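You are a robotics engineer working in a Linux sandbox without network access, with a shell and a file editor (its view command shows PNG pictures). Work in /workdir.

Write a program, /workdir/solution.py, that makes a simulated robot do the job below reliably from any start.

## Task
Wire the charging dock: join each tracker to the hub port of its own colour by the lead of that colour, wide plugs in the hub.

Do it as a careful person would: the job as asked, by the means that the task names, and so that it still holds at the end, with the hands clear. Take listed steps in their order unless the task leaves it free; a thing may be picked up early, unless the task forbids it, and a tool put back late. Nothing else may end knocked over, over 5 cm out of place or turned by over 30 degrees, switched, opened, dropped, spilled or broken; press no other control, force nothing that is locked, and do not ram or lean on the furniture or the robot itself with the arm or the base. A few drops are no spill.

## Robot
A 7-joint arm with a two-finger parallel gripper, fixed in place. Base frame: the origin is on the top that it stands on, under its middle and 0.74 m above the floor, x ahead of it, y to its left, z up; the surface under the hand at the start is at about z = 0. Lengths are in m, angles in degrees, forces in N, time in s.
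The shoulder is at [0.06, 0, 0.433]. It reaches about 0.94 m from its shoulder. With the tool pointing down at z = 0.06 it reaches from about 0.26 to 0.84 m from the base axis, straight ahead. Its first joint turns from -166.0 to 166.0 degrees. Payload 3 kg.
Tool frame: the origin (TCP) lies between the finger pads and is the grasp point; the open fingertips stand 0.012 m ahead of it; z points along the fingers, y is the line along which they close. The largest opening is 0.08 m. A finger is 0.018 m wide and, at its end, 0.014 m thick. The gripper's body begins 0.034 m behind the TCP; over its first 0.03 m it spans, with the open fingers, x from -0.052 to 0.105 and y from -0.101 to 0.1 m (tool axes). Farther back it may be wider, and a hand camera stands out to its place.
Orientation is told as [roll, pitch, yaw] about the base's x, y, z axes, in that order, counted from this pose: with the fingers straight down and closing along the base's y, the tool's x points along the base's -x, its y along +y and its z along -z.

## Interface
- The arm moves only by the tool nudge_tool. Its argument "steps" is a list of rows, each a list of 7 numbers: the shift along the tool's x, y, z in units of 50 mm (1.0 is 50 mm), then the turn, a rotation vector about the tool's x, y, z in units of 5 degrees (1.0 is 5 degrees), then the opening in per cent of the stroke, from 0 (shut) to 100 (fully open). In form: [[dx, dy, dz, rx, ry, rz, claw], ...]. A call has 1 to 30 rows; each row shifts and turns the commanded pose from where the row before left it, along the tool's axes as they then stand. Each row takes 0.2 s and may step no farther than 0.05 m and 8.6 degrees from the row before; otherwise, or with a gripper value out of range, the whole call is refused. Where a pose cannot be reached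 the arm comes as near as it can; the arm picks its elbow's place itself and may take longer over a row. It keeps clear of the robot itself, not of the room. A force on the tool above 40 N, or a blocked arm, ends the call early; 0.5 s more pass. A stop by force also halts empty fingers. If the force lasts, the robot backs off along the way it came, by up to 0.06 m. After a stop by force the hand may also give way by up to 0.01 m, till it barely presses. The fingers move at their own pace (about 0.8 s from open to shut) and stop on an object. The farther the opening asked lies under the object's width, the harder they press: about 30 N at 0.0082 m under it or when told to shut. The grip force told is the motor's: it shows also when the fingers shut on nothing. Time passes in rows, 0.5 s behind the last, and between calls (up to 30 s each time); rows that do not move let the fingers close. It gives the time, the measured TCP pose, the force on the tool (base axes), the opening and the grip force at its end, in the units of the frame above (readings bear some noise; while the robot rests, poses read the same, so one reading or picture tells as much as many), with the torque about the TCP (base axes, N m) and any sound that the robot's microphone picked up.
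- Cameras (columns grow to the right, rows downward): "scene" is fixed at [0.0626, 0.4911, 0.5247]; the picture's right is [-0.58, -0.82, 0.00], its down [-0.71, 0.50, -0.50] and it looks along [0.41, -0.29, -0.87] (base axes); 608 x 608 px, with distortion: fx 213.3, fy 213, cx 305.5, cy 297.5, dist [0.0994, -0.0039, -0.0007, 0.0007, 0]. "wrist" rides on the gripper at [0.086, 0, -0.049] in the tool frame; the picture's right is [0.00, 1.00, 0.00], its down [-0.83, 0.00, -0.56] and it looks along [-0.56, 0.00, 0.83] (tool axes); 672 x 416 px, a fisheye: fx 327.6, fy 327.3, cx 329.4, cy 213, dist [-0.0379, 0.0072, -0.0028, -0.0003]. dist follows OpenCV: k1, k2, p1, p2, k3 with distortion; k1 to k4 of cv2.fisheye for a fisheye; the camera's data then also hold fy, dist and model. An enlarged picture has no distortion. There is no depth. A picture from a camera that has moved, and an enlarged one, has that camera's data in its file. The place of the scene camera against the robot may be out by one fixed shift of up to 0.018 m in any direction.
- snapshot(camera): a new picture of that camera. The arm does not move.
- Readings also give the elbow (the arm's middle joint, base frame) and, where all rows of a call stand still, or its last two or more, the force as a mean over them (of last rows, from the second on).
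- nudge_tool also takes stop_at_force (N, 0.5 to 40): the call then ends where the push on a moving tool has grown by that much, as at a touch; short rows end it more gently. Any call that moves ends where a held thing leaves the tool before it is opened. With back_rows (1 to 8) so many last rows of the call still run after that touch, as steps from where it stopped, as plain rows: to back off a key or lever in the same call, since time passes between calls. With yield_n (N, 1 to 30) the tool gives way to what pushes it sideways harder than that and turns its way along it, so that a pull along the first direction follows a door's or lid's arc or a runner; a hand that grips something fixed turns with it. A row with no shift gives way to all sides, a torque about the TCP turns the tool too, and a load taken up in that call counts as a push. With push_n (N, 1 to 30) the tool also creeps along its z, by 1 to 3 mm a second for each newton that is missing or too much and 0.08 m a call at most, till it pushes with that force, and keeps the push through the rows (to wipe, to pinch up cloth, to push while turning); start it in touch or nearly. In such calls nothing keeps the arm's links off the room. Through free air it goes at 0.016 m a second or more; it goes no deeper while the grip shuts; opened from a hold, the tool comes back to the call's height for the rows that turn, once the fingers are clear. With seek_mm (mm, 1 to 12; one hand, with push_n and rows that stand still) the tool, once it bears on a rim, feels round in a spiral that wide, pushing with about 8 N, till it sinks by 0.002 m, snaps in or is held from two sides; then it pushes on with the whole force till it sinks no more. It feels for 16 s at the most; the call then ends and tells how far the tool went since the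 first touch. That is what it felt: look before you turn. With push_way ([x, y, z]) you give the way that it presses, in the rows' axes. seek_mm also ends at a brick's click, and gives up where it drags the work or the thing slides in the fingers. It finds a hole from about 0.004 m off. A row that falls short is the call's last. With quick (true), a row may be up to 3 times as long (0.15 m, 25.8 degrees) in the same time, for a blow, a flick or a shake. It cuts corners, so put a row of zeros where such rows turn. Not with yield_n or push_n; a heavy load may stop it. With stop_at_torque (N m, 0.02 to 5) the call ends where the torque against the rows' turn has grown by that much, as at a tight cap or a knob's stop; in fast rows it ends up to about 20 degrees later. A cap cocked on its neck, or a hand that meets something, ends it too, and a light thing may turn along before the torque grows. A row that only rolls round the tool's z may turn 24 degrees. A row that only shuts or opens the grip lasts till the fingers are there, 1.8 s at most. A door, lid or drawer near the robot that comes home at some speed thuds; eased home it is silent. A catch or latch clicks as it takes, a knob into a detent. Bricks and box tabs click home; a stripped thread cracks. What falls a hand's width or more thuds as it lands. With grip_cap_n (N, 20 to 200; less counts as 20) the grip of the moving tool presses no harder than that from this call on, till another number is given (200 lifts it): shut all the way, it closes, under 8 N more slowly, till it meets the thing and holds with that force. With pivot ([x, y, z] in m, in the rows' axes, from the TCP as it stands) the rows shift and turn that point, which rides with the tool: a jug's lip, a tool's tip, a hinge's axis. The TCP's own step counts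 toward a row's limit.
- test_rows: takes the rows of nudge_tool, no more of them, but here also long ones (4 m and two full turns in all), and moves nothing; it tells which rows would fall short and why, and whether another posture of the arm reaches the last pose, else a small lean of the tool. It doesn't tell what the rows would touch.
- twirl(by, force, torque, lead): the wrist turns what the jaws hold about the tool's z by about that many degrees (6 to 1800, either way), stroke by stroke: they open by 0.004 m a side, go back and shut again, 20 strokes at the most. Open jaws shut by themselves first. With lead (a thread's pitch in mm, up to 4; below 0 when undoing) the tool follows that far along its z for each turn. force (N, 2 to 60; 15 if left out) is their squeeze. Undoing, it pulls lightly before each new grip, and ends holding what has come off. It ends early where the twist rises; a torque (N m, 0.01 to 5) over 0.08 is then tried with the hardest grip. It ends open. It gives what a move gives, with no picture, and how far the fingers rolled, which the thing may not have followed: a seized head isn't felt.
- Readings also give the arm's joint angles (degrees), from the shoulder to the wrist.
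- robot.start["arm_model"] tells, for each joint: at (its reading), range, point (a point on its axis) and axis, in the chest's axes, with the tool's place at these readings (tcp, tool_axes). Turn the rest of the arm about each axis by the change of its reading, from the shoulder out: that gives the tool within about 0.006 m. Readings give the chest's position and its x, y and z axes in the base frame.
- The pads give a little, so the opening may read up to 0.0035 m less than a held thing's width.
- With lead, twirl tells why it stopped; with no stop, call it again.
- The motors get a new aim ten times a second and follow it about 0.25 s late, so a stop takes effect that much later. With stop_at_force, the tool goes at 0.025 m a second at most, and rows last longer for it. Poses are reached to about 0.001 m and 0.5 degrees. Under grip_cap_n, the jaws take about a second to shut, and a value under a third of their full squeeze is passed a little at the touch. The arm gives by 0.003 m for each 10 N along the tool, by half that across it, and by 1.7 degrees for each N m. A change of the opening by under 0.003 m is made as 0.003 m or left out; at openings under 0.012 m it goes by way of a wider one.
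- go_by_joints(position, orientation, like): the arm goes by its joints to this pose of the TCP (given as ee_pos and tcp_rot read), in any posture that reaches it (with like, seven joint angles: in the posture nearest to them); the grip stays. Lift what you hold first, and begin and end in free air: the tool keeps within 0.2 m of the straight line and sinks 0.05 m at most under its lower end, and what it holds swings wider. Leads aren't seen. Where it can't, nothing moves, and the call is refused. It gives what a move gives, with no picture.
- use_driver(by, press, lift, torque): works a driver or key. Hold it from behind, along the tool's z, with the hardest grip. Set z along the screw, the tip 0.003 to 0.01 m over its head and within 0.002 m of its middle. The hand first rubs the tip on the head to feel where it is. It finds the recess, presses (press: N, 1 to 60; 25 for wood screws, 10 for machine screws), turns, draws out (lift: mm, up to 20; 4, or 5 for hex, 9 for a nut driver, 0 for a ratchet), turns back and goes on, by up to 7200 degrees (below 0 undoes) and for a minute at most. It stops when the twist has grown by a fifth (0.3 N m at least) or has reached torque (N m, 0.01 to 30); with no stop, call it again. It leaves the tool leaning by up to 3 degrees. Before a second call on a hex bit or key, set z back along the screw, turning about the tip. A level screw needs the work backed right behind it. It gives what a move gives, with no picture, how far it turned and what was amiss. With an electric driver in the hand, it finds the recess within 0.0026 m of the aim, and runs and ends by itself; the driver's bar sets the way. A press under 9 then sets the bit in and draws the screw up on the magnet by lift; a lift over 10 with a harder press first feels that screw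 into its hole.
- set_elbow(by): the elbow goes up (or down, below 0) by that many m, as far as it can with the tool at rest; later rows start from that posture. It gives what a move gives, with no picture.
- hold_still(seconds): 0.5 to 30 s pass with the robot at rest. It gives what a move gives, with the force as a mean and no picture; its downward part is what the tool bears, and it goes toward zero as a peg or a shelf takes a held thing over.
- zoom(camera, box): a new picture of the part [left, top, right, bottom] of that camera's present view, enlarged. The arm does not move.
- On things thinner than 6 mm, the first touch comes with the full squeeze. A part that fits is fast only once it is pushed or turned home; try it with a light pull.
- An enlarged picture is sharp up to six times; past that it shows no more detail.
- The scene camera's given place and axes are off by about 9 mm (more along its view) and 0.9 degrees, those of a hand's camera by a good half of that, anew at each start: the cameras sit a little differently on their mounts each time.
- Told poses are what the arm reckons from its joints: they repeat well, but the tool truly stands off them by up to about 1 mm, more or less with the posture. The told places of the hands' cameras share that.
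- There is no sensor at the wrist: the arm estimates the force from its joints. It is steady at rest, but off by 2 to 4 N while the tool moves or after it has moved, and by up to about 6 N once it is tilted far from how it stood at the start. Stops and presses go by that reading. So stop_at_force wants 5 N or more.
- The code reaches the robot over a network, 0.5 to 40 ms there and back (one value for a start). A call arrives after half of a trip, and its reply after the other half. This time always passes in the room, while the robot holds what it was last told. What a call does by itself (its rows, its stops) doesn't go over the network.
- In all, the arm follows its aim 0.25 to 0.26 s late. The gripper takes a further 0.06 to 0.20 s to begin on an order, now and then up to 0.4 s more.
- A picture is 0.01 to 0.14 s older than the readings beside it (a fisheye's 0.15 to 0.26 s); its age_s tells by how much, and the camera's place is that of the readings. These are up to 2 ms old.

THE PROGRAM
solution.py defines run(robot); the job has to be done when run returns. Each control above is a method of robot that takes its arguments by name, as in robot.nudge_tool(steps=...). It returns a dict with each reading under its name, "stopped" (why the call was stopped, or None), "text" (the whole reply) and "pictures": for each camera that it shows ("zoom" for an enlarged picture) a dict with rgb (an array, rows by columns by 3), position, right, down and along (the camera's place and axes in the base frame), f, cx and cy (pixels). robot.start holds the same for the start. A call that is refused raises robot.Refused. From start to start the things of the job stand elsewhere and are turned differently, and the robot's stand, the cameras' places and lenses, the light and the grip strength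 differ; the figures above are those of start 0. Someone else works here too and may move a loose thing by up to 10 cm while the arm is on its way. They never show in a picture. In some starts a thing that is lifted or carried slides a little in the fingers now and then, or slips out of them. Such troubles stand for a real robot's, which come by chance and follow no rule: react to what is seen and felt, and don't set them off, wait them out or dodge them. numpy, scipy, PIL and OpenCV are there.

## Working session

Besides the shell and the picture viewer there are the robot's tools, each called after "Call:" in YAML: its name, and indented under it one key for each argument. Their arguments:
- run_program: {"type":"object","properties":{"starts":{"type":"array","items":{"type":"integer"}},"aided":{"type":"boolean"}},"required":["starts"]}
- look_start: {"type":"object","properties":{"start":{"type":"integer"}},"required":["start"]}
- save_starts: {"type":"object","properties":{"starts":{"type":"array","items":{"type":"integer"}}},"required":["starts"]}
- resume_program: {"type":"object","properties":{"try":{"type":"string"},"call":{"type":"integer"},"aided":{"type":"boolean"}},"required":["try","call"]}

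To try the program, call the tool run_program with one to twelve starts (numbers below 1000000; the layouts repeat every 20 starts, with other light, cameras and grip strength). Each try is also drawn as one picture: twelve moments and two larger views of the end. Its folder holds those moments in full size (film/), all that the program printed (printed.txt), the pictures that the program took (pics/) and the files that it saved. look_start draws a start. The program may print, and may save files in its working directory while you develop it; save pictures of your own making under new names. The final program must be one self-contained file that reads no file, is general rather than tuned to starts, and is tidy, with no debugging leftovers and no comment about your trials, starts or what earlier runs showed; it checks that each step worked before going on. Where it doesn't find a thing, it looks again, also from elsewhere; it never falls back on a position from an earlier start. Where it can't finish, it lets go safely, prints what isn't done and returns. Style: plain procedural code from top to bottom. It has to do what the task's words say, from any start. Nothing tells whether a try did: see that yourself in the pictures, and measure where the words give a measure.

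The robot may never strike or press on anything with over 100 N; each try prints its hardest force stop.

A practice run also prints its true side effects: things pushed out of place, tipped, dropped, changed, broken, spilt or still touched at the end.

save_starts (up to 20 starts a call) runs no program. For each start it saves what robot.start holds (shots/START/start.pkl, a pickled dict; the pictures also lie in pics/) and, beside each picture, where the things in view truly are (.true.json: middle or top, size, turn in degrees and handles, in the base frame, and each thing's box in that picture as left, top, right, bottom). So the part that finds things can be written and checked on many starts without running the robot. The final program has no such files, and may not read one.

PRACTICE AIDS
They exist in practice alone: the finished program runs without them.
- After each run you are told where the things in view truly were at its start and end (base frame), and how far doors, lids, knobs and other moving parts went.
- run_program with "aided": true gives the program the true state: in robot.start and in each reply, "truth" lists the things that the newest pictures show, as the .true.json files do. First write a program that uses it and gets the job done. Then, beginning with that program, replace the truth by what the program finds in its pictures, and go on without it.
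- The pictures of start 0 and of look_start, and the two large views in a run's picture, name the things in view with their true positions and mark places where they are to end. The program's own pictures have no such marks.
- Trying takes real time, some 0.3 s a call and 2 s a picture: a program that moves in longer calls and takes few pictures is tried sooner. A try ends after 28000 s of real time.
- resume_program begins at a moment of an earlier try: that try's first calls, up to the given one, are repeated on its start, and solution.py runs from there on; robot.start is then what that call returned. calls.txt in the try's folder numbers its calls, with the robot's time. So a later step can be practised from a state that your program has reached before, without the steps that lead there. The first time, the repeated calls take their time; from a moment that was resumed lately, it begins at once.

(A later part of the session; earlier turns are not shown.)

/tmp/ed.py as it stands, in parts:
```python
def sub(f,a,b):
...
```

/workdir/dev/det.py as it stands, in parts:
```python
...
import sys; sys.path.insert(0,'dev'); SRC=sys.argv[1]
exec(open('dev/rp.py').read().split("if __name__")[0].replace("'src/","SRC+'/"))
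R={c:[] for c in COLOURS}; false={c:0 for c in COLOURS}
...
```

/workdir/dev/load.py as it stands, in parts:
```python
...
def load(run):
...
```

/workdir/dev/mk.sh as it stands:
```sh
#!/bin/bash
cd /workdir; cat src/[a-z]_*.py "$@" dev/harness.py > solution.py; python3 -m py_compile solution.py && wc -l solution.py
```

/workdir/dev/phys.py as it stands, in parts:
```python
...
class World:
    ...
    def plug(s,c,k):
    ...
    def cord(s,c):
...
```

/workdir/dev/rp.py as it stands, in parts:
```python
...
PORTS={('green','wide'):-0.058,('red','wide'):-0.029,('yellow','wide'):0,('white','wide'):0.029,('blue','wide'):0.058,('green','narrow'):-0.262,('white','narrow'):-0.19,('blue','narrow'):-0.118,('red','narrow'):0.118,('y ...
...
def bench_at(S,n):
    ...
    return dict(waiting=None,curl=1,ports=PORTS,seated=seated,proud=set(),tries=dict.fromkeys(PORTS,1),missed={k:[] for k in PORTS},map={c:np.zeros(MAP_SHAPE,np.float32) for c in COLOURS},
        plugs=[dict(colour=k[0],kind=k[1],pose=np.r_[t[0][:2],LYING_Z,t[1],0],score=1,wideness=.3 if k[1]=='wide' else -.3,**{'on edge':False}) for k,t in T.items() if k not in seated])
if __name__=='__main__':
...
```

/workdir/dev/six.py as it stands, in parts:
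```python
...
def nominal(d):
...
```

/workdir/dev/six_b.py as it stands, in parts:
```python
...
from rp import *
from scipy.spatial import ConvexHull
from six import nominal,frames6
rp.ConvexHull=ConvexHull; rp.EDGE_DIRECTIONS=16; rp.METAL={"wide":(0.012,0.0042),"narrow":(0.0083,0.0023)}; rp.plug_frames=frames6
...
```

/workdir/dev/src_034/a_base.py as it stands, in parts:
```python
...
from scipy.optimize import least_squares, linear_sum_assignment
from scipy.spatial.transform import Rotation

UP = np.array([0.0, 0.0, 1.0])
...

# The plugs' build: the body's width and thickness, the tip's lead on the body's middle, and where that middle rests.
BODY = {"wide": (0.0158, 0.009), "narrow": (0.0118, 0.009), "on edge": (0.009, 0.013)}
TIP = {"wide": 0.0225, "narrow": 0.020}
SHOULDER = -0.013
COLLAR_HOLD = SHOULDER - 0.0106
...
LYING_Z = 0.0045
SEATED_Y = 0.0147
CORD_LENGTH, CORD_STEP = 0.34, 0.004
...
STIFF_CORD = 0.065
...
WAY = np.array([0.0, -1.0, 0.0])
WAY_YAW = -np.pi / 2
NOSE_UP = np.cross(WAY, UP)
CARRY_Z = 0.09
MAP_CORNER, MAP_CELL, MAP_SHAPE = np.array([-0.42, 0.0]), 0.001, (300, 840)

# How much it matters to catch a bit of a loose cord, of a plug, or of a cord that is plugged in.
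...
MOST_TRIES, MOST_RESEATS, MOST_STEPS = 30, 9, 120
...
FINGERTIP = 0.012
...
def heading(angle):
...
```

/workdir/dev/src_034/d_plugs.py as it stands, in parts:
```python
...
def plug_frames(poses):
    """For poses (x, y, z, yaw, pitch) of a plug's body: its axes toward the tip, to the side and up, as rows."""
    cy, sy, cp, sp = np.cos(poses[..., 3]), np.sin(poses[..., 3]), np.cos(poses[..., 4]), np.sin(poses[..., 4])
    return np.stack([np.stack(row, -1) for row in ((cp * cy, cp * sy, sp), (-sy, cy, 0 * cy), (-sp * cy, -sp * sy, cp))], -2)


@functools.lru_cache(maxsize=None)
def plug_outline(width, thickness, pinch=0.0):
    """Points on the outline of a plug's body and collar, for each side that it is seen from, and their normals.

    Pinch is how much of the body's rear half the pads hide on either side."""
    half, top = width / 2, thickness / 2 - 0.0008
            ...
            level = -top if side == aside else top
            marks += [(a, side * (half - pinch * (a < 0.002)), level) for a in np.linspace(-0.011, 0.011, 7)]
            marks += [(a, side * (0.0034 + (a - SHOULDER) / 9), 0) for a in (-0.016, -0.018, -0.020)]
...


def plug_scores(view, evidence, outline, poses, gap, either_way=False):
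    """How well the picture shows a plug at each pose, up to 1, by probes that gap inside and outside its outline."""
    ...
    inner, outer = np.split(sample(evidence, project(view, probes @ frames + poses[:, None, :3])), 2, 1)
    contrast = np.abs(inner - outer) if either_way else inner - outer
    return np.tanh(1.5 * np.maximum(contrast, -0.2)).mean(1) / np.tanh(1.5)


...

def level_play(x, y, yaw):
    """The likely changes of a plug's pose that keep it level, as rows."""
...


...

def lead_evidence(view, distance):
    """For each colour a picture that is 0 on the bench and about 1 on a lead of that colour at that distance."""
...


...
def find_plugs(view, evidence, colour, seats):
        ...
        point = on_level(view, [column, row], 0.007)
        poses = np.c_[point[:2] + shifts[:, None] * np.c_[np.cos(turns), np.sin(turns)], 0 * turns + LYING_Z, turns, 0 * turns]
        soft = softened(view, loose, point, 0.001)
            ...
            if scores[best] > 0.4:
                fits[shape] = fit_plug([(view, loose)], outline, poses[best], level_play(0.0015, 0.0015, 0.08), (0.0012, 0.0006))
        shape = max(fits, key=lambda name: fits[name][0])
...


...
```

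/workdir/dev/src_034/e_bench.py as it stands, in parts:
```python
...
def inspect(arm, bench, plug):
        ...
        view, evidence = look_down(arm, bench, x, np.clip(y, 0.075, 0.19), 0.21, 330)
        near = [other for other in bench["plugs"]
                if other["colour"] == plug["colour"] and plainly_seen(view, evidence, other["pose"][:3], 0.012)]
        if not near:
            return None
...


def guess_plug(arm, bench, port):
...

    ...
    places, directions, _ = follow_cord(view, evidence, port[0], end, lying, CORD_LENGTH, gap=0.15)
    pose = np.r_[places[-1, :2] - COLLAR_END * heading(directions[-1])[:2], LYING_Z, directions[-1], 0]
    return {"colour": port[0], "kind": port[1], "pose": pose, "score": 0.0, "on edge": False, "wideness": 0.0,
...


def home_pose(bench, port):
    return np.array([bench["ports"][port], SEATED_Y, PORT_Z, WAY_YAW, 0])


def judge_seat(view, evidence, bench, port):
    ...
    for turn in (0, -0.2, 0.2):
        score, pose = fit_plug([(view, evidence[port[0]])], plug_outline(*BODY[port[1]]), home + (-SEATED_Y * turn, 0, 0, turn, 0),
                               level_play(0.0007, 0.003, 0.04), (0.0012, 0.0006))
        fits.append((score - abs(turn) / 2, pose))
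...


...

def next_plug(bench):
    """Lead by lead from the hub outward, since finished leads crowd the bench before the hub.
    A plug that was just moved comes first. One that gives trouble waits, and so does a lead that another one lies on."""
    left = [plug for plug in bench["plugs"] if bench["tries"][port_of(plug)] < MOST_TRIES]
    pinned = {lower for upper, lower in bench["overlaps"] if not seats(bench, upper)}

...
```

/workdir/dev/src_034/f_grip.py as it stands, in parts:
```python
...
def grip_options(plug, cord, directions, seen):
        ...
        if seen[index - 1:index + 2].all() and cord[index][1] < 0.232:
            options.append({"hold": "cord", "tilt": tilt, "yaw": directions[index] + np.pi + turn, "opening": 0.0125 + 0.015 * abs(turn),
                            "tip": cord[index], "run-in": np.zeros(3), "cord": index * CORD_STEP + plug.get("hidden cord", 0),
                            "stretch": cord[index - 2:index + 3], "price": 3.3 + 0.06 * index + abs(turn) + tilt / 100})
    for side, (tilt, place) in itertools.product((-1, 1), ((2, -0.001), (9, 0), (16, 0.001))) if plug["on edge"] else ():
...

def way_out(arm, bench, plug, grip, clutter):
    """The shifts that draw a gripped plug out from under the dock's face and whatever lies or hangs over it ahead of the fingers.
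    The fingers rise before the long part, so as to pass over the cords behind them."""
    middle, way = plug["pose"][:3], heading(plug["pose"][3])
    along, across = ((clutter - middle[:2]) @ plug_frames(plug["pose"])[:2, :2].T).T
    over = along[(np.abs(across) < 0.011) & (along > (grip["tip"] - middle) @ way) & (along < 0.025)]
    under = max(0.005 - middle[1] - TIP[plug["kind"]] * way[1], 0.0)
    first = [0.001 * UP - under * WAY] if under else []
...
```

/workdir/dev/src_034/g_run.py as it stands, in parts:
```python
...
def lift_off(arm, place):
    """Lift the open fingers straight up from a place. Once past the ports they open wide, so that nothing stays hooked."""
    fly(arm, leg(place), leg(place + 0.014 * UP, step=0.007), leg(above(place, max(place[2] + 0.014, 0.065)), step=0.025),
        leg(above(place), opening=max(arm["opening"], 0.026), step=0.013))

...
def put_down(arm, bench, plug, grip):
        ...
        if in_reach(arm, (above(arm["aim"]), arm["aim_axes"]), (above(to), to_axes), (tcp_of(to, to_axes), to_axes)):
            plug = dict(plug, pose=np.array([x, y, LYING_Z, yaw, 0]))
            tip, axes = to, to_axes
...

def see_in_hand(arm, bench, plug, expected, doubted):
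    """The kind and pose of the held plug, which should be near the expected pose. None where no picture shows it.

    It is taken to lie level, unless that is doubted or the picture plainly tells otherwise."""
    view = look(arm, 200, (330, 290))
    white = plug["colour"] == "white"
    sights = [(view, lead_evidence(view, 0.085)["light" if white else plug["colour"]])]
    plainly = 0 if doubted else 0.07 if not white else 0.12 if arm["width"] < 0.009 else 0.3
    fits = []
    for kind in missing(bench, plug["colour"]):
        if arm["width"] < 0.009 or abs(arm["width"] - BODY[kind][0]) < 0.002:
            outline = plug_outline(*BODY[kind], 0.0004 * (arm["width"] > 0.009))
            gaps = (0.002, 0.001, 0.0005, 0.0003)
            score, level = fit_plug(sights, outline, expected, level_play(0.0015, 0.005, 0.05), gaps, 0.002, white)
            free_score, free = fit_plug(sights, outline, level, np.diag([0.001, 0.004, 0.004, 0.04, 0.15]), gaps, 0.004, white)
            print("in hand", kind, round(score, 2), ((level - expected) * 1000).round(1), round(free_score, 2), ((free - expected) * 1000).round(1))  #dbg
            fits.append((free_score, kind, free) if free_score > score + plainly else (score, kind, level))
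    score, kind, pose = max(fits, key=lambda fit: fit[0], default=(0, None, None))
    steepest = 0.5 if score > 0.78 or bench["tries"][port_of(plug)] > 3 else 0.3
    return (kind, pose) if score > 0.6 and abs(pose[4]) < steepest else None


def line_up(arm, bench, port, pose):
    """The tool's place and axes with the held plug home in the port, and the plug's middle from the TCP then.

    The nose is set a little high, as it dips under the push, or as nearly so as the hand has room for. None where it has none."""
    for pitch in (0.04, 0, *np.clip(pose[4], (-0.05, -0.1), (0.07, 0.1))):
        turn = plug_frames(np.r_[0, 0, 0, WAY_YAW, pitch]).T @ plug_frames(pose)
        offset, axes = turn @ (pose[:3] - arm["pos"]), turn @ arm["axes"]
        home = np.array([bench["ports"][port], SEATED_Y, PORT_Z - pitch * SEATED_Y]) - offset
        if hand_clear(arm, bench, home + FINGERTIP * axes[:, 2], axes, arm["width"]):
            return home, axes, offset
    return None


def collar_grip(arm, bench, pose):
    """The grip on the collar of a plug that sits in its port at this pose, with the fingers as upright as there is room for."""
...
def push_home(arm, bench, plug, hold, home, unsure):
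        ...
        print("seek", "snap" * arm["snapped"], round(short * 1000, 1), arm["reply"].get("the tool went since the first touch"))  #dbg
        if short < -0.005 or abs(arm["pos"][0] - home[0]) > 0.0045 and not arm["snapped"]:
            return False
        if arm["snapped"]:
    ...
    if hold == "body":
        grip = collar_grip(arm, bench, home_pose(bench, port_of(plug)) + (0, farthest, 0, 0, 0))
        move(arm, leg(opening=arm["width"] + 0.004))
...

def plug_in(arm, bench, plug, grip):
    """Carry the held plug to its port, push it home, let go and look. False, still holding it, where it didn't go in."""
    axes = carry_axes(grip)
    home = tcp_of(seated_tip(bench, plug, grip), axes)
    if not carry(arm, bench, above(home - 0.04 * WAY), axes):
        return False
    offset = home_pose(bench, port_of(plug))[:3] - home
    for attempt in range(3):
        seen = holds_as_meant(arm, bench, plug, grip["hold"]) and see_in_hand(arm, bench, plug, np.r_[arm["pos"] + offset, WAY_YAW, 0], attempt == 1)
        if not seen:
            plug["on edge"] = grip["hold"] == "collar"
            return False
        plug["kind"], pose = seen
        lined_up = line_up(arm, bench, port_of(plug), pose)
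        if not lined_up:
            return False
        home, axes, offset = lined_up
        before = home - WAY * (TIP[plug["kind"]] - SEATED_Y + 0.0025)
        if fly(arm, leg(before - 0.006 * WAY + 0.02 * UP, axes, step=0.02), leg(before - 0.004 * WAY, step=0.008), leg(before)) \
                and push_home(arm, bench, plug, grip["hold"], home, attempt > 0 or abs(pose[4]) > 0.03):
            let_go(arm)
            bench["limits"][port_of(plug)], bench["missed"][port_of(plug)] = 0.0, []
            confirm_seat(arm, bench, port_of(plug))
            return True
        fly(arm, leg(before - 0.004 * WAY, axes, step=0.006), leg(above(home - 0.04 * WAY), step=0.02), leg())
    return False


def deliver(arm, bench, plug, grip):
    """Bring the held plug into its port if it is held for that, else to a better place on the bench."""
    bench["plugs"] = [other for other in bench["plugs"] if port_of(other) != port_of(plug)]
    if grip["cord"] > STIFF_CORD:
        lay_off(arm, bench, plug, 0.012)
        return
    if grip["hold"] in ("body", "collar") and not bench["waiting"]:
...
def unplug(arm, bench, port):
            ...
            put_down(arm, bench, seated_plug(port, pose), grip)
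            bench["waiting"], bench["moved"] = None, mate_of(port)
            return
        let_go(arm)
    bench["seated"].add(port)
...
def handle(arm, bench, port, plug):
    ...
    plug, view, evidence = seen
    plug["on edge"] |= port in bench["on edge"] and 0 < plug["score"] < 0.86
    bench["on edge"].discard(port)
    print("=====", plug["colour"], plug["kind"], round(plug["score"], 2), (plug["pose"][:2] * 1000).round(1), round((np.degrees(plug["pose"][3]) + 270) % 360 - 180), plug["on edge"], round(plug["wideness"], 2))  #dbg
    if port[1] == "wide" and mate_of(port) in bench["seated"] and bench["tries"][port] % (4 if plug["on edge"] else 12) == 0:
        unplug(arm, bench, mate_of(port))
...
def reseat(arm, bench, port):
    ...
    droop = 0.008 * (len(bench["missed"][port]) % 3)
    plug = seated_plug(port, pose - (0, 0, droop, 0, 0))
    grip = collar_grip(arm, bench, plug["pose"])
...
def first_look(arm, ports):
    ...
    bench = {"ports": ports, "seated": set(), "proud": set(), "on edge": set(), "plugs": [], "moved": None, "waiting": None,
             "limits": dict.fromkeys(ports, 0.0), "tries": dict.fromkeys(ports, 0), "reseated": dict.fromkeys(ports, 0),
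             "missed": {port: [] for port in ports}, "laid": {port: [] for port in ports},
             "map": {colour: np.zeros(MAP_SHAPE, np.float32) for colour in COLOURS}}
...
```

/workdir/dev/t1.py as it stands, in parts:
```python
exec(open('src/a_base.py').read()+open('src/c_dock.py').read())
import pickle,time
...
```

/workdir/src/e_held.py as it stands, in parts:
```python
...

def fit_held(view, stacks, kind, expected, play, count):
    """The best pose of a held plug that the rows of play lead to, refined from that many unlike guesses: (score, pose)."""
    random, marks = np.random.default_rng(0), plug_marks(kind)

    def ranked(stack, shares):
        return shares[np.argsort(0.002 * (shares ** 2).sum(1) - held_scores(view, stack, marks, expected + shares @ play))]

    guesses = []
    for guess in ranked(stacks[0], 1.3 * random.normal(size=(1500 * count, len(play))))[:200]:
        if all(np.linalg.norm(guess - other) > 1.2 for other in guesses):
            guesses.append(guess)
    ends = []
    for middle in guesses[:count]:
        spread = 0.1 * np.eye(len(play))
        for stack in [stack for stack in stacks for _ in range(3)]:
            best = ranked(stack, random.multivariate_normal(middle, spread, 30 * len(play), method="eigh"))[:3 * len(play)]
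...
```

```bash
cd /workdir; for s in 193 197; do echo == $s; awk '/^  #/{n=$1; t=$2; next} {if ($1!="in" && $1!="seat") print n, $0}' runs/034_start$s/trace.txt | cut -c1-170 | awk '/white/{f=1} /===== white/{g=1} g' | head -60; done
```

```text
== 193
#177 ===== white wide 0.72 [-209.8  105.4] -27 False 0.09
#178 grip collar at -23 tilt 7 turn 0 roll 0 open 12 run-in -2 out [22. 44.] price 1.73 refused 0
#182 take failed 3.2 0.0
#186 ===== white wide 0.66 [-214.1  105.3] -31 False 0.06
#187 grip cord at -28 tilt 7 turn 0 roll 0 open 12 run-in 0 out [31. 51.] price 3.79 refused 0
#189 arch 0.95 [0. 0. 1.]
#194 put down [-185.   60.] 0
#201 ===== white wide 0.96 [-191.7   65. ] -23 False 0.41
#202 grip collar at -23 tilt 7 turn 0 roll 0 open 12 run-in -2 out [0. 0.] price 0.74 refused 0
#211 seek  7.3 [-0.0003, -0.001, -0.0008]
#213 press False True 0.0048 [-0.3, 4.2, 1.5]
#214 short -16.3
#218 seek  -34.0 [0.0028, -0.0046, 0.0025]
#220 put down [-140.  100.] 17
#230 survey [('ww', 0.7, -128, 90, 20), ('wn', 0.7, -266, 127, -44)]
#232 ===== white narrow 0.81 [-265.2  127. ] -44 False -0.32
#233 grip body at 0 tilt 14 turn 0 roll 0 open 18 run-in 0 out [0. 0.] price 0.00 refused 0
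#240 press False True 0.0115 [-0.6, 16.8, -5.8]
#247 ===== white wide 0.69 [-106.5   93.1] 87 True -0.05
#249 ===== white narrow unplug
#255 put down [-125.  170.] -34
#267 ===== white wide 0.9 [-93.6 111. ] 35 False 0.3
#268 grip cord at -36 tilt 7 turn 0 roll 0 open 12 run-in 0 out [-35.  49.] price 4.08 refused 0
#270 arch 0.94 [ 1. -1. 11.]
#275 put down [ 10. 170.] 17
#284 ===== white wide 0.94 [-21.  182.9] 48 False 0.38
#285 grip collar at -24 tilt 7 turn 8 roll 0 open 15 run-in -2 out [0. 0.] price 0.84 refused 0
#289 take failed -0.0 0.0
#293 ===== white narrow 0.78 [-83.5 145.2] -7 False -0.22
#294 grip collar at -23 tilt 7 turn 0 roll 0 open 12 run-in -1 out [ 4. 32.] price 0.50 refused 0
#304 press True True 0.0044 [-2.6, 25.8, 2.4]
#313 ===== white wide 0.91 [-86.9 160. ] 111 False 0.42
#314 grip collar at -23 tilt 7 turn 0 roll 0 open 22 run-in 12 out [0. 0.] price 3.94 refused 0
#318 take failed 2.7 0.0144
#322 ===== white wide 0.89 [-89.  158.2] 111 False 0.4
#323 grip any at 0 tilt 7 turn 0 roll 0 open 22 run-in 0 out [0. 0.] price 4.34 refused 0
#327 put down [-35. 100.] 34
#333 ===== white wide 0.95 [-45.1  93.1] 79 False 0.4
#334 grip any at 0 tilt 7 turn 14 roll -8 open 28 run-in 0 out [0. 0.] price 3.85 refused 0
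#338 put down [-110.  170.] 52
#344 ===== white wide 0.78 [-108.1  171.4] 65 False 0.16
#345 grip collar at -23 tilt 7 turn 0 roll 0 open 12 run-in -2 out [0. 0.] price 0.83 refused 0
#354 seek  -3.5 [-0.0015, -0.0043, -0.0039]
#355 press False True 0.0 [0.0, 1.7, 1.2]
#356 short -11.1
#375 survey []
#391 survey []
#393 ===== white narrow proud
#399 press False False 0.0052 [-2.1, -0.1, 1.4]
#417 survey []
#433 survey []
#437 ===== white wide 0.0 [-54.8 279.3] 171 False 0.0
#438 grip cord at -88 tilt 7 turn -27 roll 0 open 18 run-in 0 out [-69. -14.] price 4.60 refused 2
#440 arch 0.9 [-3. -3. 11.]
#450 ===== white wide 0.0 [-124.9  279.9] 152 False 0.0
#451 grip cord at -120 tilt 7 turn 68 roll 0 open 18 run-in 0 out [ 41. -57.] price 4.59 refused 2
#453 arch 0.87 [ 0. -1.  5.]
#463 ===== white wide 0.0 [-124.2  278. ] 162 False 0.0
#464 grip cord at -116 tilt 7 turn 55 roll 0 open 18 run-in 0 out [-57. -41.] price 4.38 refused 1
#466 arch 0.7 [ 0. -5. 13.]
== 197
#209 ===== white wide 0.98 [-240.3   43.9] -19 False 0.46
#210 grip cord at -96 tilt 7 turn 0 roll 0 open 12 run-in 0 out [64. 28.] price 4.81 refused 0
#212 arch 0.45 [0. 1. 1.]
#222 ===== white narrow 0.96 [-261.5  104.7] -35 False -0.46
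#223 grip body at 0 tilt 14 turn 0 roll 0 open 18 run-in 0 out [0. 0.] price 0.00 refused 0
#230 press False True 0.0113 [-3.0, 20.4, -4.3]
#231 short 2.6
#234 press True False 0.0049 [0.3, 2.9, 0.6]
#240 ===== white wide 0.99 [-221.9   77.1] -61 False 0.47
#241 grip cord at -44 tilt 7 turn 18 roll 0 open 12 run-in 0 out [51. 32.] price 4.07 refused 0
#243 arch 0.96 [0. 0. 3.]
#248 put down [-260.  120.] -34
#257 ===== white wide 0.9 [-224.3  112.5] 9 False 0.32
#258 grip collar at -23 tilt 7 turn 0 roll 0 open 12 run-in -2 out [-4. 22.] price 0.73 refused 0
#268 press False False 0.0052 [0.7, 1.7, -0.5]
#268 short 13.1
#272 seek  12.0 [-0.0006, 0.0009, 0.0019]
#274 press False False 0.0052 [-0.1, 2.6, -2.0]
#274 short 12.0
#278 seek  13.1 [-0.0012, 0.0012, 0.001]
#280 press False False 0.005 [-0.3, 2.6, -0.1]
#280 short 13.3
#282 put down [-260.  120.] -17
#300 survey [('ww', 0.83, -256, 187, -64)]
#302 ===== white wide 0.87 [-255.   184.7] -67 False 0.26
#303 grip collar at -24 tilt 7 turn 8 roll 0 open 15 run-in -2 out [0. 0.] price 2.84 refused 0
#313 seek  5.7 [-0.0005, -0.0011, -0.0022]
#315 press True True 0.0041 [1.6, 30.7, -4.9]
#328 ===== white wide 0.67 [16.6 36.6] 11 False 0.12
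#329 grip cord at -60 tilt 7 turn 27 roll 0 open 18 run-in 0 out [-42.  43.] price 4.83 refused 0
#331 arch 0.02 [-1.  0.  1.]
#334 take failed 0.2 0.0
#346 ===== white wide 0.0 [-137.   146.6] 143 False 0.0
#356 ===== white wide 0.69 [18.7 32.1] 11 False 0.15
#357 grip cord at -52 tilt 20 turn 32 roll 0 open 18 run-in 0 out [-39.  46.] price 6.27 refused 0
#359 arch 0.73 [10. -2. 43.]
#364 put down [-35. 100.] 52
#373 ===== white wide 0.46 [-52.6  86.8] 75 False 0.08
#374 grip any at 10 tilt 7 turn 0 roll -8 open 22 run-in 0 out [0. 0.] price 4.10 refused 0
#378 put down [-95. 170.] 52
#386 ===== white wide 0.77 [-87.1 138.4] 178 False -0.29
#387 grip cord at -88 tilt 7 turn -155 roll 0 open 12 run-in 0 out [-65. -27.] price 4.77 refused 2
#389 arch 0.57 [10.  5. 35.]
#399 ===== white wide 0.66 [-108.3   96.2] 132 True -0.05
#401 ===== white narrow unplug
#407 put down [-185.  170.] -52
#419 ===== white narrow 0.95 [-206.5  178.6] -77 False -0.33
#420 grip body at 0 tilt 14 turn 0 roll 0 open 18 run-in 0 out [0. 0.] price 0.00 refused 0
#427 press False True 0.0113 [-2.0, 17.9, -3.6]
#428 short 1.3
#431 press True True 0.0045 [-1.7, 31.5, 1.4]
#438 ===== white wide 0.68 [-104.    96.7] 123 True -0.05
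#439 grip cord at -40 tilt 20 turn -82 roll 0 open 18 run-in 0 out [-58. -15.] price 5.09 refused 0
#441 arch 0.92 [ 1. -0.  5.]
#446 put down [ -5. 170.] 52
#455 ===== white wide 0.64 [-81.2 162. ] -134 False 0.13
#456 grip collar at -24 tilt 7 turn 8 roll 0 open 25 run-in 48 out [ 39. -38.] price 2.18 refused 0
#460 take failed 0.5 0.009
#472 ===== white wide 0.62 [-67.7 131. ] -173 False 0.19
#473 grip any at -12 tilt 30 turn -180 roll 0 open 22 run-in 0 out [  4. -38.] price 12.67 refused 3
```

```bash
cd /workdir; python3 - <<'EOF'
import glob,re
for f in sorted(glob.glob('runs/0[23]*/trace.txt')):
    if f[5:8] not in('022','023','024','025','034'): continue
    seated=set(); ev={}; cur=None; t=0
    for l in open(f):
        w=l.split()
        if l.startswith('  #'):
            try: t=float(w[1])
            except: pass
            continue
        if l.startswith('====='):
            cur=(w[1],w[2]); ev.setdefault(w[1],[]).append(w[2][0].upper()+('e' if ' True ' in l else '')+('P' if 'proud' in l else '')+('U' if 'unplug' in l else ''))
        elif l.startswith('grip'): ev[cur[0]][-1]+={'body':'b','collar':'c','any':'a','cord':'d','rolling':'r'}[w[1]]
        elif l.startswith('take failed'): ev[cur[0]][-1]+='x'
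        elif l.startswith(('press True','seek snap')): ev[cur[0]][-1]+='!'
        elif l.startswith('put down'): ev[cur[0]][-1]+='v'
        last=l
    print(f[5:17],int(t),last[:3],'| W:',' '.join(ev.get('white',[])),'| R:',' '.join(ev.get('red',[])))
EOF
```

```text
022_start100 436 All | W: Wdv Wc! N Ne Ne N Nb! | R: Nb! Wc!
022_start102 720 Not | W: Wc! Nb! | R: Wcx Wdv Wc! Nb! Neav Nbv Nbx Nbv Nb! Neax Ndx Nbv Nbv Nav Nbx Ndx Ncx Ndx Nbx
022_start107 346 All | W: Wc! Nb! | R: Nb! Wc!
022_start109 616 All | W: Wc! Ndv Nbx Nbx Ndv Nbx Nb! | R: Nb! Wc!
022_start114 729 Not | W: Wc! Ndv Nb! | R: Nav Ncx Nbx Nbv Nbv Neav Wc! Nbv Nbv Nbv Nbv Nerv Nbv Neav Ner!
022_start115 369 All | W: Wcx Wc WP! Nb! | R: Nc! Wc!
022_start116 715 Not | W: Wc! Nbx Ndv Nbv Nb! | R: Nb! Wc!
022_start117 485 All | W: Wdv Neax Neax Wdv Wdv Wc! Nb! | R: Nerx Ndv Nc! Wc!
022_start118 546 All | W: Wc! Nb NP NP NP! | R: Wc! Nb NP NP NP!
023_start120 502 All | W: Wc! Nb Nbv Nb! | R: Nb! Wc!
023_start122 846 Not | W: Nb Wdv Wdv Wc! Nbx Nb! | R: Wc! Nb!
023_start128 586 Not | W: Wdv Wc! Ne Nedv N N N N N N Nedx N Ne N N N Nax N Ndx Ndv Ndv | R: Ncx Nc! Wc!
023_start130 389 All | W: Wcx Wav Wc! Nb! | R: Nb! Wc!
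023_start131 408 All | W: W Wdv Wc! Nb! | R: Nb Wc!
023_start133 352 All | W: Nb! Wdv Wc! | R: Nb! Wc!
023_start134 374 All | W: Wc! Ndv Nb! | R: Ndv Nb! Wc!
023_start135 487 All | W: Nb Wdx Wc! | R: Nc! Wc!
023_start136 412 All | W: Wc! Nbx Nbv Nc! | R: Nb! Wc!
023_start138 371 All | W: Wc! Nb! | R: Wc! Nb
024_start140 378 All | W: Wdv Wc! Ndv Nb! | R: Nb! Wc!
024_start142 368 All | W: Wc! Nbx Nb! | R: Wc! Nb!
024_start145 484 All | W: Wc! Nb! | R: Nb! Wdv Wc Wdx Wav Wc!
024_start148 496 All | W: Wdv Wav Wav Wav Ndv Nb NP! Wc! | R: Wc! Nc!
024_start149 351 All | W: Wdv Wc! Nb! | R: Nb! Wc!
024_start154 418 All | W: Wc! Ndv Nb! | R: Nbv Wc! Nb!
024_start155 328 All | W: Wc! Nb! | R: Nc! Wc!
024_start156 1024 Not | W: Wc! Nd Nc Neax Ndx | R: Nb! Wc!
024_start157 503 All | W: Wcx Wd Wc Wc! Nc Nb! | R: Nb! Wc!
024_start158 311 All | W: Wc! Nb | R: Wc! Nb
025_start161 995 Not | W: Wc Nc! Wdv Wcx Wav Wav Wc | R: Nc! Wc!
025_start162 488 All | W: Wc! Nb Ndv Nb Ndv Nb! | R: Wc! Nb!
025_start163 569 All | W: Wc! Ndv Nb! | R: Nb! Wc!
025_start164 450 All | W: Wd Nd Nb! Wcx Wcv Wc! | R: Nb! Wc!
025_start166 519 All | W: Wc! Nd Nb! | R: Nax Wc! Ndv Nbv Ner!
025_start167 494 All | W: Wc! Nbv Nc Nb! | R: Nb! Wc!
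025_start168 438 All | W: Wdv Wav Wc! Nb! | R: Wc! Nc!
025_start169 509 All | W: Wdv Wc! Ndv Nbv Nb! | R: Nb! Wc!
025_start172 583 All | W: Wc! Nb | R: Nb NPx NPv Ncv Nbv Nd Ner! Wc!
025_start173 649 All | W: Wdv Wcv Wcv Nb! Wc NP Wcv Wc! | R: Nb! Wc!
025_start176 435 All | W: Wc! Nbv Nb! | R: Nb! Wc!
025_start179 633 All | W: Wc Nbv Nc! Wdv Wcx Wav Wc Wd Wdv Wc! | R: Nb! Wc!
034_start181 321 All | W: Wcx Wav Wc! Nb! | R: Nc! Wc!
034_start182 320 All | W: Wc! Nbv Nb! | R: Wc! Nb!
034_start185 294 All | W: Wc! Nb! | R: Nb Wc!
034_start188 341 All | W: Wdv Wav Wc! Nb! | R: Wc! Nc!
034_start190 341 All | W: Wcx Wav Wc! Nb! | R: Nb! Wc!
034_start192 412 All | W: Wc! Nb! | R: Nb NP! Wc!
034_start193 924 Not | W: Wcx Wdv Wcv Nb We NUv Wdv Wcx Nc! Wcx Wav Wav Wc NP Wd Wd Wd Wd Wd Wd Wd Wd Wd Wd | R: Wc! Nb!
034_start194 483 All | W: Wc! Nbx Ndv Nc Nbx Nbv Nb! | R: Nbv Nb Wc!
034_start196 566 All | W: Wcx Wcx Wdv Wdv Wc Nb! Wd Wd Wdv Wc! | R: Nb! Wc!
034_start197 1004 Not | W: Wd Nb! Wdv Wcv Wc! Wdx W Wdv Wav Wd We NUv Nb! Wedv Wcx Wav Wcx Wc W Wdv W NUv Nbx Ner! Wdv | R: Ned Ndv Nb! Wc!
034_start198 346 All | W: Wc! Ndv Nb! | R: Wc! Nb!
034_start199 341 All | W: Wc! Nbv Nb! | R: Nb Wc!
```

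```bash
cd /workdir; git mv 2>/dev/null; mv src/e_held.py src/d_sheld.py; python3 - <<'EOF'
exec(open('/tmp/ed.py').read())
A,D,E,F,G='src/a_base.py','src/d_plugs.py','src/e_bench.py','src/f_grip.py','src/g_run.py'
sub(A,"from scipy.spatial.transform import Rotation","from scipy.spatial import ConvexHull\nfrom scipy.spatial.transform import Rotation")
sub(A,"# The plugs' build: the body's width and thickness, the tip's lead on the body's middle, and where that middle rests.\n",
 "# The plugs' build: width and thickness of the body and of the metal tip, lengths from the body's middle, and where that rests.\n")
sub(A,'TIP = {"wide"','METAL = {"wide": (0.012, 0.0042), "narrow": (0.0083, 0.0023)}\nTIP = {"wide"')
sub(A,"MAP_CORNER, MAP_CELL","EDGE_DIRECTIONS = 16\nMAP_CORNER, MAP_CELL")
# poses: four numbers on the bench, six in the hand
sub(D,'''    """For poses (x, y, z, yaw, pitch) of a plug's body: its axes toward the tip, to the side and up, as rows."""
    cy, sy, cp, sp = np.cos(poses[..., 3]), np.sin(poses[..., 3]), np.cos(poses[..., 4]), np.sin(poses[..., 4])
    return np.stack([np.stack(row, -1) for row in ((cp * cy, cp * sy, sp), (-sy, cy, 0 * cy), (-sp * cy, -sp * sy, cp))], -2)
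''','''    """For poses (x, y, z, yaw) of a plug's body, or in the hand (x, y, z, yaw, pitch, roll): its axes ahead, aside and up, as rows."""
    turns = Rotation.from_euler("ZYX", poses[..., 3:] * (1, -1, 1) if poses.shape[-1] == 6 else poses[..., 3:] * (1, 0, 0))
    return np.swapaxes(turns.as_matrix(), -1, -2)
''')
sub(D,'''def plug_outline(width, thickness, pinch=0.0):
    """Points on the outline of a plug's body and collar, for each side that it is seen from, and their normals.

    Pinch is how much of the body's rear half the pads hide on either side."""''','''def plug_outline(width, thickness):
    """Points on the outline of a plug's body and collar, for each side that it is seen from, and their normals."""''')
sub(D,"side * (half - pinch * (a < 0.002))","side * half")
sub(D,"def plug_scores(view, evidence, outline, poses, gap, either_way=False):","def plug_scores(view, evidence, outline, poses, gap):")
sub(D,'''    contrast = np.abs(inner - outer) if either_way else inner - outer
    return np.tanh(1.5 * np.maximum(contrast, -0.2))''','''    return np.tanh(1.5 * np.maximum(inner - outer, -0.2))''')
i=open(D).read(); a=i.index("def level_play"); b=i.index("def lead_evidence")
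open(D,'w').write(i[:a]+'''def narrow_down(ranked, middle, spread, stages, count):
    """A random search in a shrinking cloud. For each stage, ranked(stage, guesses) puts the best guesses first."""
    random = np.random.default_rng(0)
    for stage in stages:
        best = ranked(stage, random.multivariate_normal(middle, spread, count, method="eigh"))[:count // 10]
        middle, spread = best.mean(0), 0.3 * spread + np.cov(best.T)
    return middle


def fit_plug(view, evidence, outline, first, play):
    """The best pose near the first one, where play tells the likely error in x, y and yaw: (score, pose)."""
    steps = np.diag(np.insert(play, 2, 0))[[0, 1, 3]]
    soft = {gap: softened(view, evidence, first[:3], 0.5 * gap) for gap in (0.0012, 0.0006)}

    def ranked(gap, guesses):
        return guesses[np.argsort(-plug_scores(*soft[gap], outline, first + guesses @ steps, gap))]

    pose = first + narrow_down(ranked, np.zeros(3), np.eye(3), np.repeat(list(soft), 2), 150) @ steps
    return float(plug_scores(view, evidence, outline, pose[None], 0.0008)[0]), pose


'''+i[b:])
sub(D,"0 * turns + LYING_Z, turns, 0 * turns]","0 * turns + LYING_Z, turns]")
sub(D,"fit_plug([(view, loose)], outline, poses[best], level_play(0.0015, 0.0015, 0.08), (0.0012, 0.0006))","fit_plug(view, loose, outline, poses[best], (0.0015, 0.0015, 0.08))")
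sub(E,"LYING_Z, directions[-1], 0]","LYING_Z, directions[-1]]")
sub(E,"PORT_Z, WAY_YAW, 0])","PORT_Z, WAY_YAW])")
sub(E,'''fit_plug([(view, evidence[port[0]])], plug_outline(*BODY[port[1]]), home + (-SEATED_Y * turn, 0, 0, turn, 0),
                               level_play(0.0007, 0.003, 0.04), (0.0012, 0.0006))''','''fit_plug(view, evidence[port[0]], plug_outline(*BODY[port[1]]), home + (-SEATED_Y * turn, 0, 0, turn),
                               (0.0007, 0.003, 0.04))''')
sub(G,"LYING_Z, yaw, 0]))","LYING_Z, yaw]))")
sub(G,"(0, farthest, 0, 0, 0))","(0, farthest, 0, 0))")
sub(G,"(0, 0, droop, 0, 0))","(0, 0, droop, 0))")
H='src/d_sheld.py'
i=open(H).read(); a=i.index("def fit_held")
open(H,'w').write(i[:a]+'''def fit_held(view, stacks, kind, expected, play, count):
    """The best pose of a held plug, refined from that many unlike guesses: (score, pose). The rows of play are its likely errors."""
    marks = plug_marks(kind)

    def ranked(stage, guesses):
        return guesses[np.argsort(0.002 * (guesses ** 2).sum(1) - held_scores(view, stacks[stage], marks, expected + guesses @ play))]

    firsts = []
    for guess in ranked(0, 1.3 * np.random.default_rng(0).normal(size=(1500 * count, len(play))))[:200]:
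        if all(np.linalg.norm(guess - other) > 1.2 for other in firsts):
            firsts.append(guess)
    ends = [narrow_down(ranked, first, 0.1 * np.eye(len(play)), np.repeat(range(len(stacks)), 3), 30 * len(play)) for first in firsts[:count]]
    pose = expected + ranked(-1, np.array(ends))[0] @ play
    return float(held_scores(view, stacks[-1], marks, pose[None])[0]), pose
''')
i=open(G).read(); a=i.index("def see_in_hand"); b=i.index("def collar_grip")
open(G,'w').write(i[:a]+'''def see_in_hand(arm, bench, plug, expected, doubted):
    """The kind and pose of the held plug, which should be near the expected pose. None where no picture shows it.

    It is taken to have kept its height and pitch, unless that is doubted or the picture plainly tells otherwise.
    The pads set a body square, but a collar lets the plug swing and roll."""
    view, stacks = sharp_edges(look(arm, 200, (330, 278)))
    by_collar = arm["width"] < 0.009
    play = np.diag([0.001, 0.002, 0.004, 0.05, 0.15, 0.4] if by_collar else [0.001, 0.004, 0.0025, 0.03, 0.1, 0.001])
    play[3, 0], play[4, 2] = -COLLAR_HOLD * by_collar * play[3, 3], -COLLAR_HOLD * by_collar * play[4, 4]
    plainly = 0 if doubted else 0.04 if by_collar else 0.13
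    fits = []
    for kind in missing(bench, plug["colour"]):
        if by_collar or abs(arm["width"] - BODY[kind][0]) < 0.002:
            score, level = fit_held(view, stacks, kind, expected, play[[0, 1, 3, 5]] * [[1], [1.5], [1], [0.3]], 3)
            free_score, free = fit_held(view, stacks, kind, expected, play, 8)
            print("in hand", kind, round(score, 2), ((level - expected) * 1000).round(1), round(free_score, 2), ((free - expected) * 1000).round(1))  #dbg
            fits.append((max(score, free_score), kind, free if free_score > score + plainly else level))
    score, kind, pose = max(fits, key=lambda fit: fit[0], default=(0, None, None))
    return (kind, pose) if score > 0.42 and abs(pose[4]) < 0.5 else None


def line_up(arm, bench, port, pose):
    """With the held plug home in the port: the tool's place and axes, and the plug's pose. None where the hand has no room.

    The plug is set square and its nose a little high, as it dips under the push, or as nearly so as there is room for."""
    pitches, rolls = (0.04, 0, *np.clip(pose[4], (-0.05, -0.1), (0.07, 0.1))), (0, *np.clip(pose[5], (-0.1, -0.2), (0.1, 0.2)))
    for pitch, roll in sorted(itertools.product(pitches, rolls), key=lambda lean: 2 * abs(lean[0] - 0.04) + abs(lean[1])):
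        seated = np.r_[home_pose(bench, port) - (0, 0, pitch * SEATED_Y, 0), pitch, roll]
        turn = plug_frames(seated).T @ plug_frames(pose)
        home, axes = seated[:3] - turn @ (pose[:3] - arm["pos"]), turn @ arm["axes"]
        if abs(axes[2, 1]) < 0.35 and hand_clear(arm, bench, home + FINGERTIP * axes[:, 2], axes, arm["width"]):
            return home, axes, seated
    return None


'''+i[b:])
sub(G,'''        if short < -0.005 or abs(arm["pos"][0] - home[0]) > 0.0045 and not arm["snapped"]:
''','''        astray = abs(arm["pos"][0] - home[0]) > 0.0045 or not holds_as_meant(arm, bench, plug, hold)
        if short < -0.005 or astray and not arm["snapped"]:
''')
i=open(G).read(); a=i.index("def plug_in"); b=i.index("def deliver")
open(G,'w').write(i[:a]+'''def plug_in(arm, bench, plug, grip):
    """Carry the held plug to its port, push it home, let go and look. False, still holding it, where it didn't go in.

    A plug that is held by its collar feels for the port only as a last resort, since that tips it in the fingers."""
    axes = carry_axes(grip)
    home, seated = tcp_of(seated_tip(bench, plug, grip), axes), np.r_[home_pose(bench, port_of(plug)), 0, 0]
    if not carry(arm, bench, above(home - 0.04 * WAY), axes):
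        return False
    for attempt in range(3):
        expected = seated + np.r_[arm["pos"] - home, 0, 0, 0]
        seen = holds_as_meant(arm, bench, plug, grip["hold"]) and see_in_hand(arm, bench, plug, expected, attempt == 1)
        if not seen:
            return False
        plug["kind"], pose = seen
        lined_up = line_up(arm, bench, port_of(plug), pose)
        if not lined_up:
            if abs(pose[5]) > 0.3:
                plug["on edge"] = True
                bench["on edge"].add(port_of(plug))
            return False
        home, axes, seated = lined_up
        before = home - WAY * (TIP[plug["kind"]] - SEATED_Y + 0.0025)
        unsure = attempt > 1 if grip["hold"] == "collar" else attempt > 0 or abs(pose[4]) > 0.03
        if fly(arm, leg(before - 0.006 * WAY + 0.02 * UP, axes, step=0.02), leg(before - 0.004 * WAY, step=0.008), leg(before)) \\
                and push_home(arm, bench, plug, grip["hold"], home, unsure):
            let_go(arm)
            bench["limits"][port_of(plug)], bench["missed"][port_of(plug)] = 0.0, []
            confirm_seat(arm, bench, port_of(plug))
            return True
        fly(arm, leg(before - 0.004 * WAY, axes, step=0.006), leg(above(home - 0.04 * WAY), step=0.02), leg())
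    return False


'''+i[b:])
# 1: withdraw along the fingers
sub(G,'''    """Lift the open fingers straight up from a place. Once past the ports they open wide, so that nothing stays hooked."""
    fly(arm, leg(place), leg(place + 0.014 * UP, step=0.007), leg(above(place, max(place[2] + 0.014, 0.065)), step=0.025),
        leg(above(place), opening=max(arm["opening"], 0.026), step=0.013))''','''    """Draw the open fingers out along their length and lift them. Once past the ports they open wide, so that nothing stays hooked."""
    out = place - 0.014 * arm["aim_axes"][:, 2]
    fly(arm, leg(place), leg(out, step=0.007), leg(above(out, max(out[2], 0.065)), step=0.025),
        leg(above(out), opening=max(arm["opening"], 0.026), step=0.013))''')
# 3: stay with the wide end
sub(E,'''def next_plug(bench):''','''def held_back(bench, plug):
    """Whether a narrow plug waits for its wide mate, which is under way. Were it plugged in first, their cord would keep its twist."""
    mate = mate_of(port_of(plug))
    return plug["kind"] == "narrow" and mate not in bench["seated"] and 0 < bench["tries"][mate] < bench["patience"][mate]


def next_plug(bench):''')
sub(E,'''if bench["tries"][port_of(plug)] < MOST_TRIES]
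    pinned''','''if bench["tries"][port_of(plug)] < MOST_TRIES and not held_back(bench, plug)]
    pinned''')
sub(E,'''        near = [other for other in bench["plugs"]
                if other["colour"] == plug["colour"] and plainly_seen(view, evidence, other["pose"][:3], 0.012)]''',
'''        near = [other for other in bench["plugs"]
                if other["colour"] == plug["colour"] and plainly_seen(view, evidence, other["pose"][:3], 0.012)
                and (other["kind"] == plug["kind"] or np.linalg.norm(other["pose"][:3] - place) < 0.025)]''')
sub(G,'''"limits": dict.fromkeys(ports, 0.0), "tries": dict.fromkeys(ports, 0), "reseated": dict.fromkeys(ports, 0),''',
'''"limits": dict.fromkeys(ports, 0.0), "tries": dict.fromkeys(ports, 0), "reseated": dict.fromkeys(ports, 0),
             "patience": dict.fromkeys(ports, 9),''')
sub(G,'''            bench["waiting"], bench["moved"] = None, mate_of(port)
''','''            bench["waiting"], bench["moved"] = None, mate_of(port)
            bench["patience"][mate_of(port)] = bench["tries"][mate_of(port)] + 7
''')
sub(G,'''    plug["on edge"] |= port in bench["on edge"] and 0 < plug["score"] < 0.86
''','''    twisted = plug["on edge"] or port in bench["on edge"]
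    plug["on edge"] |= twisted and 0 < plug["score"] < 0.86
''')
sub(G,'''(4 if plug["on edge"] else 12) == 0''','''(3 if twisted else 12) == 0''')
# 4: haul
sub(F,'''            options.append({"hold": "cord", "tilt": tilt, "yaw": directions[index] + np.pi + turn, "opening": 0.0125 + 0.015 * abs(turn),
                            "tip": cord[index], "run-in": np.zeros(3), "cord": index * CORD_STEP + plug.get("hidden cord", 0),
                            "stretch"''','''            used, facing = index * CORD_STEP + plug.get("hidden cord", 0), directions[index] + np.pi + turn
            options.append({"hold": "cord", "tilt": tilt, "yaw": facing + np.pi * (used > STIFF_CORD and np.sin(facing) > 0),
                            "opening": 0.0125 + 0.015 * abs(turn), "tip": cord[index], "run-in": np.zeros(3), "cord": used,
                            "stretch"''')
sub(F,'''def way_out(''','''def haul(bench, plug, grip):
    """The shifts of a gripped cord that lift its plug back over the bench's edge and lay it down, as a short drag would slide back."""
    x = np.clip((seats(bench, plug["colour"]) + [grip["tip"][0]])[0], -0.2, 0.2)
    places = (above(grip["tip"], 0.04), (x, 0.14, 0.17), (x - 0.12 * np.sign(x), 0.14, 0.03))
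    return [place - grip["tip"] for place in places]


def way_out(''')
sub(F,'''    middle, way = plug["pose"][:3], heading(plug["pose"][3])
    along, across = ((clutter''','''    middle, way = plug["pose"][:3], heading(plug["pose"][3])
    if grip["cord"] > STIFF_CORD and middle[1] > BENCH_EDGE:
        return haul(bench, plug, grip)
    along, across = ((clutter''')
sub(A,"CARRY_Z = 0.09\n","CARRY_Z = 0.09\nBENCH_EDGE = 0.245\n")
EOF
mv src/d_sheld.py src/d_qheld.py; ls src; grep -n "pose\[4\]\|level_play\|, 0, 0)\b" src/*.py | head -20; dev/mk.sh; cat dev/ord.sh; cat dev/y2.py
```

```text
a_base.py
b_arm.py
c_dock.py
d_plugs.py
d_qheld.py
e_bench.py
f_grip.py
g_run.py
src/g_run.py:189:    return (kind, pose) if score > 0.42 and abs(pose[4]) < 0.5 else None
src/g_run.py:196:    pitches, rolls = (0.04, 0, *np.clip(pose[4], (-0.05, -0.1), (0.07, 0.1))), (0, *np.clip(pose[5], (-0.1, -0.2), (0.1, 0.2)))
src/g_run.py:283:        unsure = attempt > 1 if grip["hold"] == "collar" else attempt > 0 or abs(pose[4]) > 0.03
1824 solution.py
#!/bin/bash
# ord.sh NAME "order" starts...
cd /workdir; n=$1; o=$2; shift 2
if [ -n "$o" ]; then export SET="$SET
ORDER='$o'.split(); next_plug=lambda bench: min((p for p in bench['plugs'] if bench['tries'][port_of(p)]<MOST_TRIES), key=lambda p: ORDER.index(p['colour'][0]+p['kind'][0])+10*(bench['tries'][port_of(p)]//4), default=None)"; fi
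LIMIT=${LIMIT:-420} python3 dev/fake.py /tmp/$n "$@" > /tmp/$n.log 2>&1

PORTS={('green','wide'):-0.058,('red','wide'):-0.029,('yellow','wide'):0,('white','wide'):0.029,('blue','wide'):0.058,('green','narrow'):-0.262,('white','narrow'):-0.19,('blue','narrow'):-0.118,('red','narrow'):0.118,('yellow','narrow'):0.19}
CAL=([1.7,1.56,-2.35,4.21,-4.41,4.55,2.35],[375.16,271.01,-0.1,-1.56]); LOOSE_PORTS=[('white','wide')]
def find_ports(arm):
    m,p=(np.array(a)/1000 for a in CAL); arm['mount']=m; work_from(arm,p[:3],spin(UP*p[3])); return PORTS
_first_look=first_look
def first_look(arm,ports):
    bench=_first_look(arm,ports); bench['seated']=set(ports)-set(LOOSE_PORTS); bench['limits']={p:0.018*(p not in LOOSE_PORTS) for p in ports}; bench['plugs']=[]; bench['overlaps']=set()
    return bench
```

```bash
cd /workdir; python3 - <<'EOF'
exec(open('/tmp/ed.py').read())
G='src/g_run.py'
sub(G,'''    """Draw the open fingers out along their length and lift them. Once past the ports they open wide, so that nothing stays hooked."""
    out = place - 0.014 * arm["aim_axes"][:, 2]
''','''    """Lift the open fingers from a place, first backing off by their lean. Past the ports they open wide, so that nothing stays hooked."""
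    out = place + 0.014 * (UP - max(arm["aim_axes"][:, 2] @ WAY, 0) * WAY)
''')
sub('dev/rp.py',"LYING_Z,t[1],0]","LYING_Z,t[1]]")
EOF
cat > dev/t_hand.py <<'EOF'
import sys,pickle,time; sys.path.insert(0,'dev')
import rp
from rp import *
from six import nominal
D=pickle.load(open('dev/inhand034.pkl','rb'))
for i in map(int,sys.argv[1:]):
    d=D[i]; rp.look=lambda *a:d['view']; t=time.time()
    arm=dict(width=d['width'],pos=d['pos'],axes=d['axes'],frame=np.eye(3),origin=np.array([1,1,0]))
    bench=dict(ports=PORTS,seated={('yellow','wide'),('blue','wide')}-{d['name']})
    e=nominal(d); r=see_in_hand(arm,bench,dict(colour=d['name'][0]),e,False)
    l=r and line_up(arm,bench,(d['name'][0],r[0]),r[1])
    print(i,d['name'],r and (r[0],((r[1]-e)[:3]*1000).round(1),np.degrees((r[1]-e)[3:]).round(1)),l and (np.degrees(l[2][4:]).round(1),round(l[1][2,1],2)),round(time.time()-t,1))
EOF
python3 dev/t_hand.py 10 34 80 81 96 109 123 126 1 15 98 | grep -v "^in hand"; grep -n "plug_frames\|pose" dev/fake.py | head; dev/mk.sh; cp -r src dev/src_035
```

```text
10 ('white', 'wide') ('wide', array([ 0.2,  0.5, -1.6]), array([-0.6, -0.2, -1. ])) (array([2.3, 0. ]), -0.02) 3.7
34 ('white', 'wide') ('wide', array([-0.3, -5.1,  0. ]), array([0.1, 0. , 6.7])) (array([2.3, 0. ]), 0.12) 3.4
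80 ('white', 'wide') ('wide', array([ 1.1, -0.9,  0.7]), array([-2.3, -9.7,  1.3])) (array([2.3, 0. ]), 0.03) 3.3
81 ('white', 'wide') None None 3.4
96 ('white', 'narrow') ('narrow', array([-0. , -1.3,  7.4]), array([  0.6, -21.1,   1.7])) (array([2.3, 0. ]), 0.02) 3.6
109 ('white', 'wide') ('wide', array([-2.5,  1.5,  2.6]), array([-2.3,  4.6, -8.5])) (array([2.3, 0. ]), -0.16) 3.4
123 ('white', 'wide') ('wide', array([-0.4,  0.4,  3.4]), array([ -0.1,  -1.6, -51. ])) None 3.3
126 ('white', 'wide') ('wide', array([ 0.7, -1.5,  7. ]), array([  2.2, -18.1,  11.3])) (array([2.3, 0. ]), 0.19) 3.1
1 ('green', 'wide') ('wide', array([ 0.1, -0.5,  0. ]), array([0.7, 0. , 0. ])) (array([2.3, 0. ]), -0.0) 1.8
15 ('yellow', 'narrow') ('narrow', array([-0.4, -1.3,  0. ]), array([0.4, 0. , 0. ])) (array([2.3, 0. ]), -0.0) 1.8
98 ('white', 'narrow') ('narrow', array([-0.3, -3.7,  5.9]), array([  0.8, -12.8,   0.1])) (array([2.3, 0. ]), -0.0) 2.2
11:        s.w=w=World(n,seed=n//20*n,EI=PAR['EI']*f); s.o=np.array([w.hx,w.fy,0]); s.p,s.A=w.pose(); s.t=0; s.n=0; s.op=.03; s.film=[]; s.hard=0; s.stiff=set(); s.start=s.rep(); s.pops=0
13:        w=s.w; p,A=w.pose(); F=w.force(); s.n+=1; wd=w.width(); wd=wd-.0007 if s.op==0 and wd>.008 else wd-.0008 if s.op==0 and wd>.004 else max(wd-.002,.0015*s.has) if s.op==0 else wd
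24:        w=s.w; p,A=w.pose()
40:            w.run(.5,d.ctrl[:6]+np.r_[0,.0138-p[1],0,0,0,0],stop=lambda:np.linalg.norm(w.force())>15); w.run(.1); p,R=w.plug(*k); s.p,s.A=w.pose()
44:                if w.rg.random()<float(os.environ.get('STIFF',0)): s.stiff.add(k); site[1]=.017; w.run(.2,d.ctrl[:6]+np.r_[0,.003,0,0,0,0]); s.p,s.A=w.pose()
50:            if k in s.stiff and w.rg.random()<.6: s.stiff.discard(k); w.m.site_pos[w.m.site('s'+k[0]+k[1]).id][1]=.014; w.fresh=k; w.heard+='snap'; w.run(.2,d.ctrl[:6]-np.r_[0,.003,0,0,0,0]); s.p,s.A=w.pose()
68:                print('   [touch]',*{(w.m.body(w.m.geom_bodyid[c.geom[0]]).name,w.m.body(w.m.geom_bodyid[c.geom[1]]).name,tuple((c.pos*1000).round().tolist())) for c in d.contact if set(c.geom)&w.hg}); f=np.linalg.norm(w.force()); s.hard=max(s.hard,f); s.p,s.A=w.pose(); w.run(.15,w.six(s.p,s.A)); return s.rep('the force on the tool changed' if f<40 else 'passed its limit')
77:        p,A=s.w.pose(); c=p+A@np.array([0.0855,0.0,-0.0495]); A=A@CAX; dx,dy=((box[0]+box[2])/2-330)/327,((box[1]+box[3])/2-213)/327; A=A@Rot.from_rotvec([-dy,dx,0]).as_matrix(); f=336/np.tan((box[2]-box[0])/2/327)
88:                p,R=r.w.plug(plug['colour'],k); pose=np.r_[p,np.arctan2(R[1,0],R[0,0]),np.arcsin(R[2,0])]; e=pose-expected
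89:                if np.linalg.norm(e[:3])<.014 and abs(e[3])<.25 and abs(e[4])<.45 and abs(R[2,1])<.3: print('in hand',k,(e*1000).round(1)); return k,pose+r.w.rg.normal(size=5)*[.0003,.001,.001,.01,.02]
1824 solution.py
```

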